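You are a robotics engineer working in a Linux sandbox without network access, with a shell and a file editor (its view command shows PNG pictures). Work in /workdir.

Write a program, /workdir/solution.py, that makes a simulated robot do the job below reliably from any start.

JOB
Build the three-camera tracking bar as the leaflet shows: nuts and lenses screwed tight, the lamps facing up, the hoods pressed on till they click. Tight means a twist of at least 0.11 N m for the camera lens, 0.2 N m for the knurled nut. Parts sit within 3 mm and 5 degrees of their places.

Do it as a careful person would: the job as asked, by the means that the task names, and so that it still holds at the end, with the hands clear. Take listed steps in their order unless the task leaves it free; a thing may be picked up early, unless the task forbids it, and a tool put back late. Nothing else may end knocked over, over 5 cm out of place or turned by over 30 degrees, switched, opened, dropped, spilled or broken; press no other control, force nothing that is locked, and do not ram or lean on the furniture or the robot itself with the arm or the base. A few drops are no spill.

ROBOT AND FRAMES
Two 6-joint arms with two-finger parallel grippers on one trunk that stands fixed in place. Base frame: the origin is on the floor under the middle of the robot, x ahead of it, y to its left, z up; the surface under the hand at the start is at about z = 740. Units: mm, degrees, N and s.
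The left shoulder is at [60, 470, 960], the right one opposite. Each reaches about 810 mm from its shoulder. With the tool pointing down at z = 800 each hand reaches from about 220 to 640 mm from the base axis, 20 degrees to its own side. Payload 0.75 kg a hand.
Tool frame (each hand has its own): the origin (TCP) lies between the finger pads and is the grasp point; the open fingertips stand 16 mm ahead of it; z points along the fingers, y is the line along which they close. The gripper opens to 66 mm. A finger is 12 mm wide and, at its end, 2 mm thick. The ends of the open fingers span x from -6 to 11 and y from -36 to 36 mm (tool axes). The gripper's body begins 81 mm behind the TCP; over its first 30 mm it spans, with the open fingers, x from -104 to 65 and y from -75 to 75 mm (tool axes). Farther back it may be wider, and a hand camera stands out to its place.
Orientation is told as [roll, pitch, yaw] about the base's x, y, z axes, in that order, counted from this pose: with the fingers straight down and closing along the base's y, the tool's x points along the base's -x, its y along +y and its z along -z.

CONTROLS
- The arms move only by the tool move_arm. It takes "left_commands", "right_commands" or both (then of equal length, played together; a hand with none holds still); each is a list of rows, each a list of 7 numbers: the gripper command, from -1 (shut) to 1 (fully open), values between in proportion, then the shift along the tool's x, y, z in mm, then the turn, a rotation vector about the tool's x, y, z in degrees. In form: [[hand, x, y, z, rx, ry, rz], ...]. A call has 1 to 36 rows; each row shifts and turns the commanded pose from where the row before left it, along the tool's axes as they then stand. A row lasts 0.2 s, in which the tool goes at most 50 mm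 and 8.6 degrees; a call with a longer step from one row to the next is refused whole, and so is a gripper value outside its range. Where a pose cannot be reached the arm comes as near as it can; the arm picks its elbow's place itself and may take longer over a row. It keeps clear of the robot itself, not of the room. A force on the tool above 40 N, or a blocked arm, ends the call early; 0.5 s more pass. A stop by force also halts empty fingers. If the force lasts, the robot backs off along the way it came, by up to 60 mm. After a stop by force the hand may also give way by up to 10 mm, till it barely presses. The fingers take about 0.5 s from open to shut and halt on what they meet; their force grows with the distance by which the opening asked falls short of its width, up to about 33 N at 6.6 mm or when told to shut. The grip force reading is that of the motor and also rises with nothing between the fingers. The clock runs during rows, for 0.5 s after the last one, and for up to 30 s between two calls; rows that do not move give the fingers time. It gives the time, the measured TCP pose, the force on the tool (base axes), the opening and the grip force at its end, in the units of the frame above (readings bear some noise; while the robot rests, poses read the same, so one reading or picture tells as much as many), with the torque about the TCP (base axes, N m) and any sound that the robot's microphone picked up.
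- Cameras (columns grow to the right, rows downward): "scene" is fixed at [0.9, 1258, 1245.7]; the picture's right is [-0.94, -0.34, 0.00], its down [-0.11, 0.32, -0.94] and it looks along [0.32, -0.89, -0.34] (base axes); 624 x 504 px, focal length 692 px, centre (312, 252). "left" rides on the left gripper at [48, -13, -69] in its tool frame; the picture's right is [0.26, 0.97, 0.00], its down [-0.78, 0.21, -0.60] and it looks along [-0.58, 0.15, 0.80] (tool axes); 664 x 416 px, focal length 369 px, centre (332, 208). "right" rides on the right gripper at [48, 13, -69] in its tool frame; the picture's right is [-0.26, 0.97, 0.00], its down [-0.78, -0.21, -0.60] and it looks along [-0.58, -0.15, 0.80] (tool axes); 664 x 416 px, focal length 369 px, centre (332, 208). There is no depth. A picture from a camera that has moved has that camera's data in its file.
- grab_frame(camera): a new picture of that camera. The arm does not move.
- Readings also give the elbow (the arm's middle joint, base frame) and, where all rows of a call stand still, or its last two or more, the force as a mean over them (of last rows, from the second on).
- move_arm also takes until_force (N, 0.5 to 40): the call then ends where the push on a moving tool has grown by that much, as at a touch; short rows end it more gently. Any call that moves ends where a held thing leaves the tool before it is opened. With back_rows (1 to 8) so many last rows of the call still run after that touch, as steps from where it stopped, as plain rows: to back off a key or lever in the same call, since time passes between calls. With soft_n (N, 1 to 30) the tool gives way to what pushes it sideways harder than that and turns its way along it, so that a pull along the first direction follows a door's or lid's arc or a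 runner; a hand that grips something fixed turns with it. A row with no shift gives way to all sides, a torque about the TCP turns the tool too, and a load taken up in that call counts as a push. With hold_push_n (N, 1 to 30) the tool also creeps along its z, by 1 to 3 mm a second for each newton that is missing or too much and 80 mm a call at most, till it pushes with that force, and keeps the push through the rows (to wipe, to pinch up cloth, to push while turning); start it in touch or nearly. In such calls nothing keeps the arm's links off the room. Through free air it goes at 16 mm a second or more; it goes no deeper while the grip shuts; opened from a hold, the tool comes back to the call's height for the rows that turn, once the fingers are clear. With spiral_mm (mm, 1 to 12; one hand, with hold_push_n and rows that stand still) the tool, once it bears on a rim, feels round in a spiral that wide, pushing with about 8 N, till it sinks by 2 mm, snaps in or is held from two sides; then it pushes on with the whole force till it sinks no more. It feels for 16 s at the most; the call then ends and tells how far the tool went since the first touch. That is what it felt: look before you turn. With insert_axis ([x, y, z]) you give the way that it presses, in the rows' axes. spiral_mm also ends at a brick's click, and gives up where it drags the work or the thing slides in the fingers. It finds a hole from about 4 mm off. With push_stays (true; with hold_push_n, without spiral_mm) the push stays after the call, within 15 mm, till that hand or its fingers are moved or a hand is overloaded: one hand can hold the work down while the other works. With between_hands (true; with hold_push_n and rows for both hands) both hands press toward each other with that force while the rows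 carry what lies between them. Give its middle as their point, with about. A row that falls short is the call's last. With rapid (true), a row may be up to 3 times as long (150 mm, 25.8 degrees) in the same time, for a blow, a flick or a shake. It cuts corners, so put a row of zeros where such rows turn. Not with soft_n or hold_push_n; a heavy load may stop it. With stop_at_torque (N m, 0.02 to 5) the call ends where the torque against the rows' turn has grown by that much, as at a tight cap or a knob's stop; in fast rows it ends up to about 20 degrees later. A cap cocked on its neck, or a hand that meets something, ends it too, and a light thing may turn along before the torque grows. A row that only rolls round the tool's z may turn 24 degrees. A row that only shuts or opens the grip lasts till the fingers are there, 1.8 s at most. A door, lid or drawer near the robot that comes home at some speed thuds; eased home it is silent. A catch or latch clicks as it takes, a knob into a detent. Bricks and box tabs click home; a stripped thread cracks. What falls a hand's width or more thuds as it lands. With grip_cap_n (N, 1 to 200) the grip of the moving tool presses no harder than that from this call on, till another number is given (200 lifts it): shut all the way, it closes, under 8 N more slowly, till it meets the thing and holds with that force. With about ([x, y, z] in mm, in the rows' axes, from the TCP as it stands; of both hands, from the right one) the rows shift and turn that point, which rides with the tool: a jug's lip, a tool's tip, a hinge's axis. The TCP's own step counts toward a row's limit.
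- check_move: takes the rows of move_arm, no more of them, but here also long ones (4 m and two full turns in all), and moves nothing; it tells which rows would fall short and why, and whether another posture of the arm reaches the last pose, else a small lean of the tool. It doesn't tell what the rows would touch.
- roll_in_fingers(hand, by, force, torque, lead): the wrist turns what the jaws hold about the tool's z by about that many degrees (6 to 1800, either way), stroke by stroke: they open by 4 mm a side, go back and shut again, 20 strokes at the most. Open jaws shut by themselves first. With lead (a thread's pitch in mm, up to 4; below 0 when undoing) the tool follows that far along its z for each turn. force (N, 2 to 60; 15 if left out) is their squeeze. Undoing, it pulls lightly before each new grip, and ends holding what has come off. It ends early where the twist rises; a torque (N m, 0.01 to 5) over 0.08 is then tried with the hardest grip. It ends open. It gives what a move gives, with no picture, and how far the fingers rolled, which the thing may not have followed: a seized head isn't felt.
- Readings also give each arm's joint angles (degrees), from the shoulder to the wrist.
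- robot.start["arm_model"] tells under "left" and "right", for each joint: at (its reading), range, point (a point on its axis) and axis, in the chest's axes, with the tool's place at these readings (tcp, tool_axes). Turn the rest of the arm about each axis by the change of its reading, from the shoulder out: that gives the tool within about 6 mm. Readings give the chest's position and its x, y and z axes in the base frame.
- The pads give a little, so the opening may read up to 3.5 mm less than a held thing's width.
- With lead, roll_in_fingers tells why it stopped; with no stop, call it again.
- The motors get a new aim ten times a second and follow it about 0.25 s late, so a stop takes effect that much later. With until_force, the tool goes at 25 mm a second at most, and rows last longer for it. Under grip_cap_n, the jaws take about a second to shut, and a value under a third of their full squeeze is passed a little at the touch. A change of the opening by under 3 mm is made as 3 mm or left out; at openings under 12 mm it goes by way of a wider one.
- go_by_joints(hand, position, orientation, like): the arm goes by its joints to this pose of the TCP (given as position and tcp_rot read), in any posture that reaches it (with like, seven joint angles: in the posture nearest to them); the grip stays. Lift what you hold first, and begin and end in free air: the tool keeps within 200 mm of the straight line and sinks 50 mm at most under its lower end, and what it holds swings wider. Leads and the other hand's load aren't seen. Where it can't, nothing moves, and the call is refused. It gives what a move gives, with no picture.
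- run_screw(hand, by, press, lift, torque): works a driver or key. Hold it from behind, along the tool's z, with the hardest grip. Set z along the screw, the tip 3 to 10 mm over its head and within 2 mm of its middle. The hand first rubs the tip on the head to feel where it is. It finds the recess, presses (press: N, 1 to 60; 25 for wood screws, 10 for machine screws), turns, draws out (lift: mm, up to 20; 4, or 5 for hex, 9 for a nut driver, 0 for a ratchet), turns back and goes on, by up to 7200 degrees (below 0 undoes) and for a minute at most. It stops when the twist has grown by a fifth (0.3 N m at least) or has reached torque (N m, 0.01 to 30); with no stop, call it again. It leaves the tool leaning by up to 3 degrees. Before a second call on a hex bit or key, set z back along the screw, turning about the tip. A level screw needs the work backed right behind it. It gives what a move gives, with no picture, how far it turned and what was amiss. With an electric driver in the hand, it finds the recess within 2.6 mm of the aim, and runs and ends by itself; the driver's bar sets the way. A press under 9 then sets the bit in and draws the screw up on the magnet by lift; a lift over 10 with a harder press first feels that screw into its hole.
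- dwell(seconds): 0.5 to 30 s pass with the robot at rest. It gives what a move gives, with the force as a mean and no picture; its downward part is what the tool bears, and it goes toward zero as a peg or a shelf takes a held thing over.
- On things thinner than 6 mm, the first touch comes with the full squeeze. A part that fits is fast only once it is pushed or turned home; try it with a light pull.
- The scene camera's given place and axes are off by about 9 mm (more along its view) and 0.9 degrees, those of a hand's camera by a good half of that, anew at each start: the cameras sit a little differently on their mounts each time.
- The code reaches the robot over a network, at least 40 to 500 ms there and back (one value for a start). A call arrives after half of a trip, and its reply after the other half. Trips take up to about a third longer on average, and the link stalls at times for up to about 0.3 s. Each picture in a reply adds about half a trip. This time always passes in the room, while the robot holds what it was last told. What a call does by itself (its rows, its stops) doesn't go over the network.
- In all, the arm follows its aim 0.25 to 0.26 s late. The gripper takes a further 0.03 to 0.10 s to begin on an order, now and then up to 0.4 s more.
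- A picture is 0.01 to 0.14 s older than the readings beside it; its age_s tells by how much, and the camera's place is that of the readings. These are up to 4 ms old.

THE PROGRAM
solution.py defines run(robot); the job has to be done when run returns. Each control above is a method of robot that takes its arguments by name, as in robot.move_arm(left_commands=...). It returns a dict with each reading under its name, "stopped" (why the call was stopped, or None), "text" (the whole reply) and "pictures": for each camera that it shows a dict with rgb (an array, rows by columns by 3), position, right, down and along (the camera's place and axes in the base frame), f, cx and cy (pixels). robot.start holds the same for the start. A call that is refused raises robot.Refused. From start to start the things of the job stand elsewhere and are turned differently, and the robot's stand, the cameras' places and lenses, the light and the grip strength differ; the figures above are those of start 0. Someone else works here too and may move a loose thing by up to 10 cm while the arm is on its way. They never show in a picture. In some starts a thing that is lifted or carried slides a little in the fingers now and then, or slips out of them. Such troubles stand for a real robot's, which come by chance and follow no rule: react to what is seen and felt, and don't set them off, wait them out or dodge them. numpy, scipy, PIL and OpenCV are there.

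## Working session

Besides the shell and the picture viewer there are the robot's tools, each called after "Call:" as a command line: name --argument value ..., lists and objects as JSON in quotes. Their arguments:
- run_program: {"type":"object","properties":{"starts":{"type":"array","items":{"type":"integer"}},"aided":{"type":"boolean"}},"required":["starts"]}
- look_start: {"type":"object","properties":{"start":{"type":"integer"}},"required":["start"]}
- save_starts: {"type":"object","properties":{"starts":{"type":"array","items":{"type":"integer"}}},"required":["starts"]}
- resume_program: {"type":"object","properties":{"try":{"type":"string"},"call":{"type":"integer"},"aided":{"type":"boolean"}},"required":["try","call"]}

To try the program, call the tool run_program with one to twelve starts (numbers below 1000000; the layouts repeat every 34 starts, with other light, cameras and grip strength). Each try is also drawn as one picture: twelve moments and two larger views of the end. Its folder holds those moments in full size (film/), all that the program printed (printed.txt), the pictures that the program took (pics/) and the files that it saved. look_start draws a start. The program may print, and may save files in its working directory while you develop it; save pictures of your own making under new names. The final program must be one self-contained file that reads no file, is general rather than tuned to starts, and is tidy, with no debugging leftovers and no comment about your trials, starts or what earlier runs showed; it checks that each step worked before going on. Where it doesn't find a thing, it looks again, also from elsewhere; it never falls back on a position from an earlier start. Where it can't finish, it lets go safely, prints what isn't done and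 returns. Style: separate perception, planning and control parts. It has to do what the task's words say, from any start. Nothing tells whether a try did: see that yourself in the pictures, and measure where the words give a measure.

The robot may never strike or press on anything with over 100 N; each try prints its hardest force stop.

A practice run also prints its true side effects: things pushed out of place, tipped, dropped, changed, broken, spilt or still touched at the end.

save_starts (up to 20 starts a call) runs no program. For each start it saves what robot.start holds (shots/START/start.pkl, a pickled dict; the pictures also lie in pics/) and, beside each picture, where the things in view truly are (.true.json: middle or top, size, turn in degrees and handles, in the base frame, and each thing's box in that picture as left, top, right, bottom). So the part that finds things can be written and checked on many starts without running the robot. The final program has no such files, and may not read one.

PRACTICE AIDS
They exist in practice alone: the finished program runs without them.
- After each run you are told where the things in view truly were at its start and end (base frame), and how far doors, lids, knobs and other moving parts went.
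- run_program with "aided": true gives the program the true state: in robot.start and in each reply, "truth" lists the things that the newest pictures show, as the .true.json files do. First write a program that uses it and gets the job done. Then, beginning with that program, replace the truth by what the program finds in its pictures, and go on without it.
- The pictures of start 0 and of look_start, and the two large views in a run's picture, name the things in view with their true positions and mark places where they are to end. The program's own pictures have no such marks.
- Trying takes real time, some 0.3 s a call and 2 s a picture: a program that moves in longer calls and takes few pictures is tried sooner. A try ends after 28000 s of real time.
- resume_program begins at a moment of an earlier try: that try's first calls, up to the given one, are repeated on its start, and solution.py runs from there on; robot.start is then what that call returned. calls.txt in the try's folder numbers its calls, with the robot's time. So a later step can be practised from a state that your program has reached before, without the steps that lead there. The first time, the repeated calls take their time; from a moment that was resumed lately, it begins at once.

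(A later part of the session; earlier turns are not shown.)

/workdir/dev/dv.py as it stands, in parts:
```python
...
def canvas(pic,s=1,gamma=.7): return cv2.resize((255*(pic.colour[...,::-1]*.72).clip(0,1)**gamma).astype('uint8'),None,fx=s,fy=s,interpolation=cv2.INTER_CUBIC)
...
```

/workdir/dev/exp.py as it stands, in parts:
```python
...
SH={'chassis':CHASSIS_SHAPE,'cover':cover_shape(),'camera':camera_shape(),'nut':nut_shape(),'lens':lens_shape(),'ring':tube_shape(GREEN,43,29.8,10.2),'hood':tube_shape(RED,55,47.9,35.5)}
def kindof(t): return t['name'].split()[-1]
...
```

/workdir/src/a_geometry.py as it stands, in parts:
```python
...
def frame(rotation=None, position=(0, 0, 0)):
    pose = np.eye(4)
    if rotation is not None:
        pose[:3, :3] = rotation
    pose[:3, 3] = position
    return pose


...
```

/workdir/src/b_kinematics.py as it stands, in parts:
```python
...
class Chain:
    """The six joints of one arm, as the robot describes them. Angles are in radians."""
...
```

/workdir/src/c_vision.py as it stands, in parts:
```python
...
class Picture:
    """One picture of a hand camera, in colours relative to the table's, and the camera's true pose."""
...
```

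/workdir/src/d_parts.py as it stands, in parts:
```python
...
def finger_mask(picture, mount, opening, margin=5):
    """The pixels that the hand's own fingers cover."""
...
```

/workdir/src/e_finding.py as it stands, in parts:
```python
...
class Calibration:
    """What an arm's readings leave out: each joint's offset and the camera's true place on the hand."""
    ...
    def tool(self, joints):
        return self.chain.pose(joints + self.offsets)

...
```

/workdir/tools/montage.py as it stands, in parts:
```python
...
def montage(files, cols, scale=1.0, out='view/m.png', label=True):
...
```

Call:
run_program --starts '[2,3,5,9,14,16,21,34]' --aided true

```text
start 2: the program ran to its end; ended at 95 s after 51 calls; force stops 0; side effects: none; picture: runs/027_start2/film.png
truly, at the start (base frame, mm): tracker chassis middle [455.0, -57.0, 770.0], turned -95.0 degrees; tracker cover middle [555.0, -50.0, 758.0], turned -90.0 degrees; tracker camera middle [283.0, 220.0, 758.0], turned 180.0 degrees; lamp ring middle [320.0, -294.0, 745.0], turned -156.0 degrees; tracker camera middle [675.0, 205.0, 758.0], turned -179.0 degrees; lamp ring middle [314.0, -165.0, 745.0], turned -58.0 degrees; tracker camera middle [462.0, 283.0, 758.0], turned 131.0 degrees; lamp ring middle [495.0, -541.0, 745.0], turned 177.0 degrees; camera lens middle [346.0, 429.0, 754.0], turned -119.0 degrees; lens hood middle [378.0, -428.0, 758.0], turned -35.0 degrees; camera lens middle [465.0, 208.0, 754.0], turned 37.0 degrees; lens hood middle [404.0, -314.0, 758.0], turned -93.0 degrees; camera lens middle [535.0, 225.0, 754.0], turned 106.0 degrees; lens hood middle [509.0, -342.0, 758.0], turned -46.0 degrees; knurled nut middle [311.0, 89.0, 748.0],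 turned 1.0 degrees; knurled nut middle [631.0, 133.0, 748.0], turned -100.0 degrees
truly, at the end (base frame, mm): tracker chassis middle [455.0, -57.0, 770.0], turned -95.0 degrees; tracker cover middle [555.0, -50.0, 758.0], turned -90.0 degrees; tracker camera middle [283.0, 220.0, 758.0], turned 180.0 degrees; lamp ring middle [320.0, -294.0, 745.0], turned -156.0 degrees; tracker camera middle [675.0, 205.0, 758.0], turned -179.0 degrees; lamp ring middle [314.0, -165.0, 745.0], turned -58.0 degrees; tracker camera middle [462.0, 283.0, 758.0], turned 131.0 degrees; lamp ring middle [495.0, -541.0, 745.0], turned 177.0 degrees; camera lens middle [346.0, 429.0, 754.0], turned -119.0 degrees; lens hood middle [378.0, -428.0, 758.0], turned -35.0 degrees; camera lens middle [465.0, 208.0, 754.0], turned 37.0 degrees; lens hood middle [404.0, -314.0, 758.0], turned -93.0 degrees; camera lens middle [535.0, 225.0, 754.0], turned 106.0 degrees; lens hood middle [509.0, -342.0, 758.0], turned -46.0 degrees; knurled nut middle [311.0, 89.0, 748.0], turned 1.0 degrees; knurled nut middle [631.0, 133.0, 748.0], turned -100.0 degrees

start 3: the program ran to its end; ended at 103 s after 51 calls; force stops 0; side effects: none; picture: runs/027_start3/film.png
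truly, at the start (base frame, mm): tracker chassis middle [459.0, 32.0, 770.0], turned -91.0 degrees; tracker cover middle [551.0, 30.0, 758.0], turned -89.0 degrees; tracker camera middle [576.0, 362.0, 758.0], turned 145.0 degrees; lamp ring middle [346.0, -263.0, 745.0], turned 83.0 degrees; tracker camera middle [311.0, 25.0, 758.0], turned -66.0 degrees; lamp ring middle [345.0, -193.0, 745.0], turned 98.0 degrees; tracker camera middle [288.0, 318.0, 758.0], turned 86.0 degrees; lamp ring middle [364.0, -93.0, 745.0], turned -179.0 degrees; camera lens middle [377.0, 114.0, 754.0], turned 42.0 degrees; lens hood middle [463.0, -399.0, 758.0], turned -76.0 degrees; camera lens middle [441.0, 455.0, 754.0], turned 14.0 degrees; lens hood middle [569.0, -392.0, 758.0], turned 172.0 degrees; camera lens middle [354.0, 219.0, 754.0], turned 151.0 degrees; lens hood middle [343.0, -373.0, 758.0], turned 11.0 degrees; knurled nut middle [295.0, 208.0, 748.0], turned 159.0 degrees; knurled nut middle [653.0, -161.0, 748.0], turned 45.0 degrees
truly, at the end (base frame, mm): tracker chassis middle [459.0, 32.0, 770.0], turned -91.0 degrees; tracker cover middle [551.0, 30.0, 758.0], turned -89.0 degrees; tracker camera middle [576.0, 362.0, 758.0], turned 145.0 degrees; lamp ring middle [346.0, -263.0, 745.0], turned 83.0 degrees; tracker camera middle [311.0, 25.0, 758.0], turned -66.0 degrees; lamp ring middle [345.0, -193.0, 745.0], turned 98.0 degrees; tracker camera middle [288.0, 318.0, 758.0], turned 86.0 degrees; lamp ring middle [364.0, -93.0, 745.0], turned -179.0 degrees; camera lens middle [377.0, 114.0, 754.0], turned 42.0 degrees; lens hood middle [463.0, -399.0, 758.0], turned -76.0 degrees; camera lens middle [441.0, 455.0, 754.0], turned 14.0 degrees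; lens hood middle [569.0, -392.0, 758.0], turned 172.0 degrees; camera lens middle [354.0, 219.0, 754.0], turned 151.0 degrees; lens hood middle [343.0, -373.0, 758.0], turned 11.0 degrees; knurled nut middle [295.0, 208.0, 748.0], turned 159.0 degrees; knurled nut middle [653.0, -161.0, 748.0], turned 45.0 degrees

start 5: the program ran to its end; ended at 87 s after 47 calls; force stops 0; side effects: none; picture: runs/027_start5/film.png
truly, at the start (base frame, mm): tracker chassis middle [480.0, 50.0, 770.0], turned -90.0 degrees; tracker cover middle [598.0, 129.0, 758.0], turned 87.0 degrees; tracker camera middle [583.0, 389.0, 758.0], turned 6.0 degrees; lamp ring middle [315.0, -216.0, 745.0], turned 109.0 degrees; tracker camera middle [341.0, 41.0, 758.0], turned 57.0 degrees; lamp ring middle [429.0, -253.0, 745.0], turned 32.0 degrees; tracker camera middle [400.0, 197.0, 758.0], turned 167.0 degrees; lamp ring middle [371.0, -354.0, 745.0], turned -30.0 degrees; camera lens middle [306.0, 287.0, 754.0], turned -180.0 degrees; lens hood middle [382.0, -125.0, 758.0], turned -147.0 degrees; camera lens middle [672.0, 94.0, 754.0], turned -86.0 degrees; lens hood middle [637.0, -151.0, 758.0], turned 169.0 degrees; camera lens middle [419.0, 341.0, 754.0], turned 33.0 degrees; lens hood middle [612.0, -323.0, 758.0], turned 130.0 degrees; knurled nut middle [367.0, 117.0, 748.0], turned 69.0 degrees; knurled nut middle [362.0, 285.0, 748.0], turned -94.0 degrees
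truly, at the end (base frame, mm): tracker chassis middle [480.0, 50.0, 770.0], turned -90.0 degrees; tracker cover middle [598.0, 129.0, 758.0], turned 87.0 degrees; tracker camera middle [583.0, 389.0, 758.0], turned 6.0 degrees; lamp ring middle [315.0, -216.0, 745.0], turned 109.0 degrees; tracker camera middle [341.0, 41.0, 758.0], turned 57.0 degrees; lamp ring middle [429.0, -253.0, 745.0], turned 32.0 degrees; tracker camera middle [400.0, 197.0, 758.0], turned 167.0 degrees; lamp ring middle [371.0, -354.0, 745.0], turned -30.0 degrees; camera lens middle [306.0, 287.0, 754.0], turned -180.0 degrees; lens hood middle [382.0, -125.0, 758.0], turned -147.0 degrees; camera lens middle [672.0, 94.0, 754.0], turned -86.0 degrees; lens hood middle [637.0, -151.0, 758.0], turned 169.0 degrees; camera lens middle [419.0, 341.0, 754.0], turned 33.0 degrees; lens hood middle [612.0, -323.0, 758.0], turned 130.0 degrees; knurled nut middle [367.0, 117.0, 748.0], turned 69.0 degrees; knurled nut middle [362.0, 285.0, 748.0], turned -94.0 degrees

start 9: the program ran to its end; ended at 86 s after 47 calls; force stops 0; side effects: none; picture: runs/027_start9/film.png
truly, at the start (base frame, mm): tracker chassis middle [485.0, -125.0, 770.0], turned 84.0 degrees; tracker cover middle [618.0, -154.0, 758.0], turned -86.0 degrees; tracker camera middle [351.0, 295.0, 758.0], turned 21.0 degrees; lamp ring middle [415.0, -522.0, 745.0], turned -47.0 degrees; tracker camera middle [607.0, 215.0, 758.0], turned -138.0 degrees; lamp ring middle [340.0, -469.0, 745.0], turned -22.0 degrees; tracker camera middle [326.0, 91.0, 758.0], turned -12.0 degrees; lamp ring middle [639.0, -452.0, 745.0], turned -45.0 degrees; camera lens middle [445.0, 295.0, 754.0],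 turned 60.0 degrees; lens hood middle [367.0, -238.0, 758.0], turned 50.0 degrees; camera lens middle [555.0, 309.0, 754.0], turned -121.0 degrees; lens hood middle [593.0, -544.0, 758.0], turned 158.0 degrees; camera lens middle [671.0, 242.0, 754.0], turned 152.0 degrees; lens hood middle [437.0, -425.0, 758.0], turned -169.0 degrees; knurled nut middle [440.0, 175.0, 748.0], turned -156.0 degrees; knurled nut middle [326.0, -10.0, 748.0], turned -39.0 degrees
truly, at the end (base frame, mm): tracker chassis middle [485.0, -125.0, 770.0], turned 84.0 degrees; tracker cover middle [618.0, -154.0, 758.0], turned -86.0 degrees; tracker camera middle [351.0, 295.0, 758.0], turned 21.0 degrees; lamp ring middle [415.0, -522.0, 745.0], turned -47.0 degrees; tracker camera middle [607.0, 215.0, 758.0], turned -138.0 degrees; lamp ring middle [340.0, -469.0, 745.0], turned -22.0 degrees; tracker camera middle [326.0, 91.0, 758.0], turned -12.0 degrees; lamp ring middle [639.0, -452.0, 745.0], turned -45.0 degrees; camera lens middle [445.0, 295.0, 754.0], turned 60.0 degrees; lens hood middle [367.0, -238.0, 758.0], turned 50.0 degrees; camera lens middle [555.0, 309.0, 754.0], turned -121.0 degrees; lens hood middle [593.0, -544.0, 758.0], turned 158.0 degrees; camera lens middle [671.0, 242.0, 754.0], turned 152.0 degrees; lens hood middle [437.0, -425.0, 758.0], turned -169.0 degrees; knurled nut middle [440.0, 175.0, 748.0], turned -156.0 degrees; knurled nut middle [326.0, -10.0, 748.0], turned -39.0 degrees

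start 14: the program ran to its end; ended at 89 s after 41 calls; force stops 0; side effects: none; picture: runs/027_start14/film.png
truly, at the start (base frame, mm): tracker chassis middle [556.0, -36.0, 770.0], turned -88.0 degrees; tracker cover middle [678.0, -98.0, 758.0], turned -90.0 degrees; tracker camera middle [399.0, -64.0, 758.0], turned 125.0 degrees; lamp ring middle [417.0, -515.0, 745.0], turned -50.0 degrees; tracker camera middle [478.0, -16.0, 758.0], turned -168.0 degrees; lamp ring middle [557.0, -311.0, 745.0], turned -99.0 degrees; tracker camera middle [462.0, 206.0, 758.0], turned 107.0 degrees; lamp ring middle [457.0, -246.0, 745.0], turned -14.0 degrees; camera lens middle [735.0, 409.0, 754.0], turned -158.0 degrees; lens hood middle [400.0, -393.0, 758.0], turned 89.0 degrees; camera lens middle [386.0, 174.0, 754.0], turned -167.0 degrees; lens hood middle [526.0, -421.0, 758.0], turned 110.0 degrees; camera lens middle [488.0, 316.0, 754.0], turned -106.0 degrees; lens hood middle [431.0, -151.0, 758.0], turned -99.0 degrees; knurled nut middle [439.0, 84.0, 748.0], turned -38.0 degrees; knurled nut middle [371.0, 112.0, 748.0], turned 108.0 degrees
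truly, at the end (base frame, mm): tracker chassis middle [556.0, -36.0, 770.0], turned -88.0 degrees; tracker cover middle [678.0, -98.0, 758.0], turned -90.0 degrees; tracker camera middle [399.0, -64.0, 758.0], turned 125.0 degrees; lamp ring middle [417.0, -515.0, 745.0], turned -50.0 degrees; tracker camera middle [478.0, -16.0, 758.0], turned -168.0 degrees; lamp ring middle [557.0, -311.0, 745.0], turned -99.0 degrees; tracker camera middle [462.0, 206.0, 758.0], turned 107.0 degrees; lamp ring middle [457.0, -246.0, 745.0], turned -14.0 degrees; camera lens middle [735.0, 409.0, 754.0], turned -158.0 degrees; lens hood middle [400.0, -393.0, 758.0], turned 89.0 degrees; camera lens middle [386.0, 174.0, 754.0], turned -167.0 degrees; lens hood middle [526.0, -421.0, 758.0], turned 110.0 degrees; camera lens middle [488.0, 316.0, 754.0], turned -106.0 degrees; lens hood middle [431.0, -151.0, 758.0], turned -99.0 degrees; knurled nut middle [439.0, 84.0, 748.0], turned -38.0 degrees; knurled nut middle [371.0, 112.0, 748.0], turned 108.0 degrees

start 16: the program ran to its end; ended at 91 s after 51 calls; force stops 0; side effects: none; picture: runs/027_start16/film.png
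truly, at the start (base frame, mm): tracker chassis middle [434.0, -45.0, 770.0], turned -87.0 degrees; tracker cover middle [636.0, -110.0, 758.0], turned -84.0 degrees; tracker camera middle [471.0, 370.0, 758.0], turned 128.0 degrees; lamp ring middle [748.0, -328.0, 745.0], turned -110.0 degrees; tracker camera middle [321.0, 203.0, 758.0], turned -86.0 degrees; lamp ring middle [334.0, -256.0, 745.0], turned -37.0 degrees; tracker camera middle [311.0, 344.0, 758.0], turned -79.0 degrees; lamp ring middle [686.0, -422.0, 745.0], turned 110.0 degrees; camera lens middle [536.0, 293.0, 754.0], turned 25.0 degrees; lens hood middle [485.0, -367.0, 758.0], turned 113.0 degrees; camera lens middle [393.0, 292.0, 754.0], turned 89.0 degrees; lens hood middle [457.0, -493.0, 758.0], turned -27.0 degrees; camera lens middle [322.0, 47.0, 754.0], turned 164.0 degrees; lens hood middle [575.0, -370.0, 758.0], turned 12.0 degrees; knurled nut middle [349.0, -25.0, 748.0], turned 12.0 degrees; knurled nut middle [550.0, -27.0, 748.0], turned -27.0 degrees
truly, at the end (base frame, mm): tracker chassis middle [434.0, -45.0, 770.0], turned -87.0 degrees; tracker cover middle [636.0, -110.0, 758.0], turned -84.0 degrees; tracker camera middle [471.0, 370.0, 758.0], turned 128.0 degrees; lamp ring middle [748.0, -328.0, 745.0], turned -110.0 degrees; tracker camera middle [321.0, 203.0, 758.0], turned -86.0 degrees; lamp ring middle [334.0, -256.0, 745.0], turned -37.0 degrees; tracker camera middle [311.0, 344.0, 758.0], turned -79.0 degrees; lamp ring middle [686.0, -422.0, 745.0], turned 110.0 degrees; camera lens middle [536.0, 293.0, 754.0], turned 25.0 degrees; lens hood middle [485.0, -367.0, 758.0], turned 113.0 degrees; camera lens middle [393.0, 292.0, 754.0], turned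 89.0 degrees; lens hood middle [457.0, -493.0, 758.0], turned -27.0 degrees; camera lens middle [322.0, 47.0, 754.0], turned 164.0 degrees; lens hood middle [575.0, -370.0, 758.0], turned 12.0 degrees; knurled nut middle [349.0, -25.0, 748.0], turned 12.0 degrees; knurled nut middle [550.0, -27.0, 748.0], turned -27.0 degrees

start 21: the program ran to its end; ended at 90 s after 49 calls; force stops 0; side effects: none; picture: runs/027_start21/film.png
truly, at the start (base frame, mm): tracker chassis middle [485.0, -5.0, 770.0], turned -94.0 degrees; tracker cover middle [628.0, 78.0, 758.0], turned -101.0 degrees; tracker camera middle [348.0, 51.0, 758.0], turned -83.0 degrees; lamp ring middle [366.0, -364.0, 745.0], turned 76.0 degrees; tracker camera middle [504.0, 251.0, 758.0], turned -106.0 degrees; lamp ring middle [362.0, -22.0, 745.0], turned -86.0 degrees; tracker camera middle [325.0, 486.0, 758.0], turned 60.0 degrees; lamp ring middle [652.0, -245.0, 745.0], turned -69.0 degrees; camera lens middle [384.0, 493.0, 754.0], turned 114.0 degrees; lens hood middle [635.0, -383.0, 758.0], turned -122.0 degrees; camera lens middle [342.0, 165.0, 754.0], turned 73.0 degrees; lens hood middle [367.0, -257.0, 758.0], turned -130.0 degrees; camera lens middle [531.0, 475.0, 754.0], turned 40.0 degrees; lens hood middle [465.0, -394.0, 758.0], turned -108.0 degrees; knurled nut middle [543.0, 362.0, 748.0], turned 34.0 degrees; knurled nut middle [396.0, -103.0, 748.0], turned 88.0 degrees
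truly, at the end (base frame, mm): tracker chassis middle [485.0, -5.0, 770.0], turned -94.0 degrees; tracker cover middle [628.0, 78.0, 758.0], turned -101.0 degrees; tracker camera middle [348.0, 51.0, 758.0], turned -83.0 degrees; lamp ring middle [366.0, -364.0, 745.0], turned 76.0 degrees; tracker camera middle [504.0, 251.0, 758.0], turned -106.0 degrees; lamp ring middle [362.0, -22.0, 745.0], turned -86.0 degrees; tracker camera middle [325.0, 486.0, 758.0], turned 60.0 degrees; lamp ring middle [652.0, -245.0, 745.0], turned -69.0 degrees; camera lens middle [384.0, 493.0, 754.0], turned 114.0 degrees; lens hood middle [635.0, -383.0, 758.0], turned -122.0 degrees; camera lens middle [342.0, 165.0, 754.0], turned 73.0 degrees; lens hood middle [367.0, -257.0, 758.0], turned -130.0 degrees; camera lens middle [531.0, 475.0, 754.0], turned 40.0 degrees; lens hood middle [465.0, -394.0, 758.0], turned -108.0 degrees; knurled nut middle [543.0, 362.0, 748.0], turned 34.0 degrees; knurled nut middle [396.0, -103.0, 748.0], turned 88.0 degrees

start 34: the program ran to its end; ended at 99 s after 49 calls; force stops 0; side effects: none; picture: runs/027_start34/film.png
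truly, at the start (base frame, mm): tracker chassis middle [424.0, 107.0, 770.0], turned -91.0 degrees; tracker cover middle [542.0, 121.0, 758.0], turned 87.0 degrees; tracker camera middle [404.0, 373.0, 758.0], turned -39.0 degrees; lamp ring middle [590.0, -131.0, 745.0], turned 26.0 degrees; tracker camera middle [615.0, 406.0, 758.0], turned -26.0 degrees; lamp ring middle [282.0, -210.0, 745.0], turned 139.0 degrees; tracker camera middle [643.0, 161.0, 758.0], turned 141.0 degrees; lamp ring middle [421.0, -179.0, 745.0], turned -154.0 degrees; camera lens middle [515.0, 409.0, 754.0], turned -10.0 degrees; lens hood middle [327.0, -50.0, 758.0], turned 59.0 degrees; camera lens middle [327.0, 534.0, 754.0], turned 178.0 degrees; lens hood middle [522.0, -312.0, 758.0], turned 26.0 degrees; camera lens middle [324.0, 156.0, 754.0], turned -124.0 degrees; lens hood middle [385.0, -335.0, 758.0], turned -90.0 degrees; knurled nut middle [299.0, 30.0, 748.0], turned 46.0 degrees; knurled nut middle [341.0, 329.0, 748.0], turned -160.0 degrees
truly, at the end (base frame, mm): tracker chassis middle [424.0, 107.0, 770.0], turned -91.0 degrees; tracker cover middle [542.0, 121.0, 758.0], turned 87.0 degrees; tracker camera middle [404.0, 373.0, 758.0], turned -39.0 degrees; lamp ring middle [590.0, -131.0, 745.0], turned 26.0 degrees; tracker camera middle [615.0, 406.0, 758.0], turned -26.0 degrees; lamp ring middle [282.0, -210.0, 745.0], turned 139.0 degrees; tracker camera middle [643.0, 161.0, 758.0], turned 141.0 degrees; camera lens middle [515.0, 409.0, 754.0], turned -10.0 degrees; lens hood middle [327.0, -50.0, 758.0], turned 59.0 degrees; camera lens middle [327.0, 534.0, 754.0], turned 178.0 degrees; lens hood middle [522.0, -312.0, 758.0], turned 26.0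 degrees; camera lens middle [324.0, 156.0, 754.0], turned -124.0 degrees; lens hood middle [385.0, -335.0, 758.0], turned -90.0 degrees; knurled nut middle [299.0, 30.0, 748.0], turned 46.0 degrees; knurled nut middle [341.0, 329.0, 748.0], turned -160.0 degrees
```

```bash
cd /workdir; for s in 2 3 5 9 14 16 21 34; do echo $s $(head -12 runs/027_start$s/out.txt | grep -E '^(left|right) (\(|None)|cal rms|chassis' | cut -c1-50| tr '\n' ' '); done; tail -14 runs/027_start2/out.txt
cat > dev/sv.py <<'E'
from exp import *
import glob
def load(run):
    d=pickle.load(open(f'/workdir/runs/{run}/survey.pkl','rb'));st=d['start'];cals={};T={}
    for side,(v,m,tc) in zip(('left','right'),d['cal']):
        c=Calibration(Chain(st['arm_model'][side],frame(np.transpose(st['chest axes']),st['chest position'])),m);c.set(v);cals[side]=(c,np.median(tc,axis=0))
    for x in d['data']:
        for t in x[4]: T[(t['name'],tuple(t['centre']))]=t
    def pics():
        for side,q,op,shot,tr in d['data']:
            c,tc=cals[side];p=Picture(shot,tc,c.tool(q)@c.mount);p.free=~finger_mask(p,c.mount,op);p.side=side;yield p
    return pics,[t for t in T.values() if kindof(t) in SH],d
RUNS=sorted(r.split('/')[-2] for r in glob.glob('/workdir/runs/*/survey.pkl'))
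E
cat > dev/w1.py <<'E'
from sv import *
ims=[]
for r,idx in(('027_start34',(10,12,17,19)),('027_start14',(9,11,15,17)),('027_start9',(10,12,17,19))):
    pics,T,d=load(r);P=list(pics())
    for i in idx: ims.append(canvas(P[i]))
montage(ims,3,.8,'/workdir/view/m.jpg')
E
cd dev; python w1.py
```

```text
2 left (0.99, 669) left (0.95, 341) left (1.0, 305) left (1.0, 545) right (0.99, 667) right (0.92, 353) right (0.93, 290) right (1.0, 506) right (1.0, 330) cal rms 0.5184952867293133 [array([-0.53, 0.23, chassis [454.45 -53.28 739.3 ] 84.9976958032835
3 left (1.0, 653) left (0.98, 421) left (0.99, 269) left (1.0, 438) left (1.0, 292) right (0.99, 711) right (0.92, 380) right (1.0, 304) right (1.0, 515) cal rms 0.5521698936847783 [array([ 0.26, 0.33, - chassis [459.47 36.23 739.73] 88.44190926624125
5 left (0.89, 727) left (0.92, 353) left (0.9, 276) left (1.0, 489) right (1.0, 632) right (0.99, 267) right (1.0, 434) cal rms 0.4570312035610362 [array([ 0.33, 0.24, - chassis [476.06 49.65 740.25] 90.21801947766983
9 left (0.82, 521) left (0.94, 525) right (0.96, 741) right (0.92, 350) right (0.92, 309) right (1.0, 582) right (1.0, 389) cal rms 0.542438042533378 [array([ 0.85, 0.29, -0 chassis [ 488.22 -119.12 739.78] 84.5172497390593
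14 left (0.98, 496) left (0.99, 578) right (0.87, 464) right (0.99, 546) cal rms 0.5797385704131891 [array([-0.82, -0.16, chassis [555.83 -24.96 740.3 ] 93.59284586143897
16 left (1.0, 622) left (0.93, 322) left (1.0, 300) left (1.0, 607) right (1.0, 513) right (0.9, 407) right (1.0, 280) right (1.0, 525) right None cal rms 0.41357981039750524 [array([-0.03, 0.29, chassis [434.41 -48.03 739.75] 92.94241250497716
21 left (1.0, 678) left (1.0, 396) left (1.0, 289) left (1.0, 474) right (0.86, 652) right (0.88, 336) right (0.92, 286) right (0.99, 511) cal rms 0.6766279969162496 [array([-2.56, -0.04, - chassis [485.91 -4.09 739.44] 86.7922463335895
34 left (0.99, 610) left (0.99, 356) left (1.0, 294) left (1.0, 567) left (0.99, 355) right (0.99, 317) right (1.0, 285) right (0.99, 469) cal rms 0.3931058101519449 [array([ 0.09, 0.41, - chassis [424.3 106.13 739.83] 88.88294731611231
right [ 302.06 -274.49  970.34] 0.838635049161365 0.8709080393290919
left [416.8  278.5  960.66] 0.6876807403123193 0.7501445922498554
right [ 430.31 -438.23  970.34] 0.5679583574320416 0.6507576633892422
left [431.06 445.5  960.66] 0.4534412955465587 0.5566454598033546
left [291.74 121.38 960.66] 0.34875650665124347 0.4673452862926547
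left [428.36 281.48 960.66] 0.2839791787160208 0.40365991902834014
right [ 424.8  -275.11  970.34] 0.2238288027761712 0.3412886061307115
left [303.34 118.54 960.66] 0.18565644881434354 0.29724002313476006
left [551.12 445.65 960.66] 0.15731636784268363 0.26270075187969927
right [ 550.47 -438.38  970.34] 0.13013302486986697 0.22881295546558705
right [ 346.73 -131.8   958.38] 0.10584152689415847 0.19775315211104685
left [306.7  280.12 960.66] 0.07923655292076345 0.16918746096009254
left [541.8  438.19 960.66] 0.06072874493927125 0.1476362290341238
right [ 535.17 -435.12  970.34] 0.04626951995373048 0.12745235396182766
```

View /workdir/view/m.jpg

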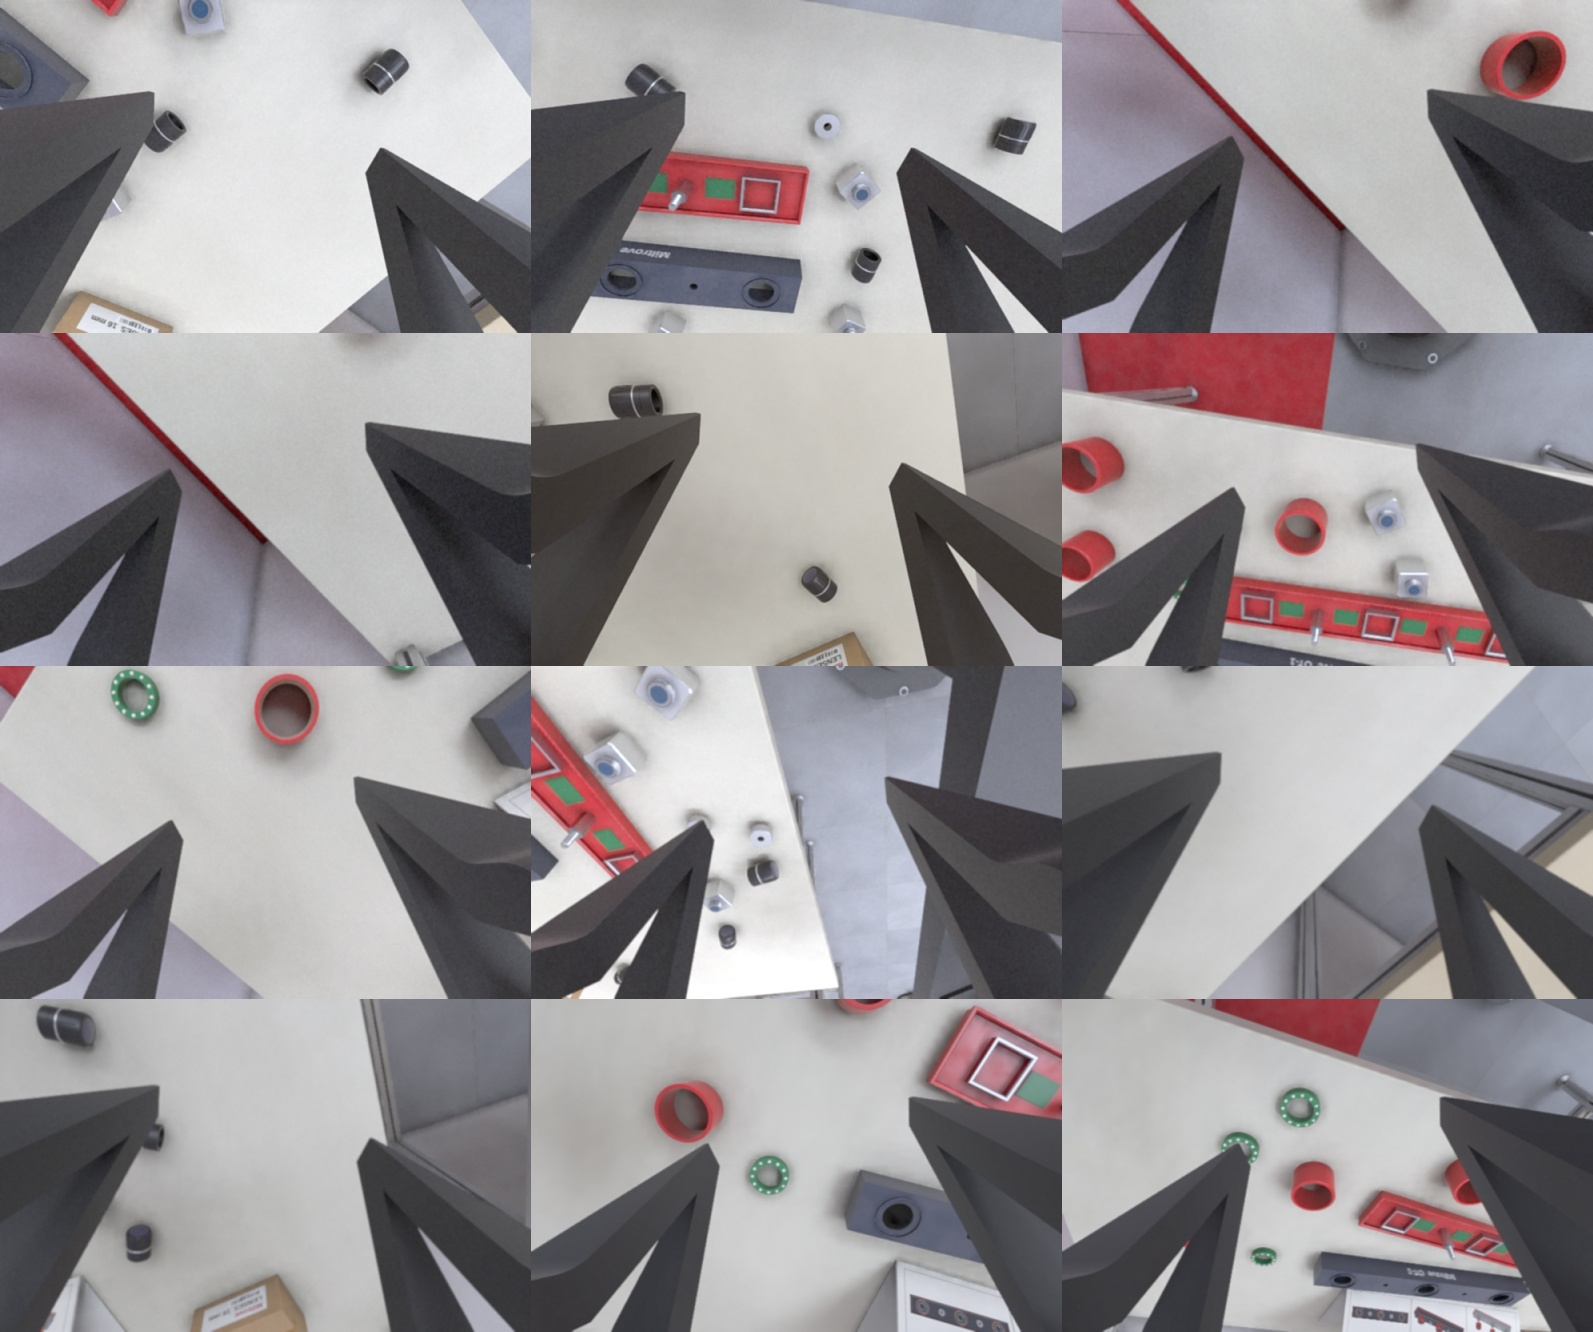

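```bash
cd /workdir; ls; ls src dev tools; wc -l src/* dev/*.py
```

```text
dev
pics
runs
shots
solution.py
src
start0
tools
view
dev:
G.pkl
__pycache__
an1.py
base.py
dv.py
exp.py
geo.py
geofit.py
gf.py
kin.pkl
plot.py
sv.py
t1.py
t2.py
t3.py
t4.py
t5.py
t6.py
t7.py
t8.py
u1.py
u2.py
u3.py
u4.py
u5.py
v1.py
v2.py
v3.py
v4.py
w1.py

src:
__pycache__
a_geometry.py
b_kinematics.py
c_vision.py
d_parts.py
e_finding.py
g_arm.py

tools:
__pycache__
layouts.py
montage.py
      0 src/__pycache__
    104 src/a_geometry.py
     78 src/b_kinematics.py
    288 src/c_vision.py
    118 src/d_parts.py
    101 src/e_finding.py
    172 src/g_arm.py
     16 dev/an1.py
     57 dev/base.py
     37 dev/dv.py
    120 dev/exp.py
     73 dev/geo.py
     49 dev/geofit.py
     30 dev/gf.py
     10 dev/plot.py
     13 dev/sv.py
     12 dev/t1.py
     15 dev/t2.py
     18 dev/t3.py
     27 dev/t4.py
     14 dev/t5.py
     53 dev/t6.py
      7 dev/t7.py
     13 dev/t8.py
     10 dev/u1.py
     20 dev/u2.py
     12 dev/u3.py
     23 dev/u4.py
     43 dev/u5.py
     11 dev/v1.py
     25 dev/v2.py
     18 dev/v3.py
     34 dev/v4.py
      6 dev/w1.py
   1627 totalwc: src/__pycache__: Is a directory
```

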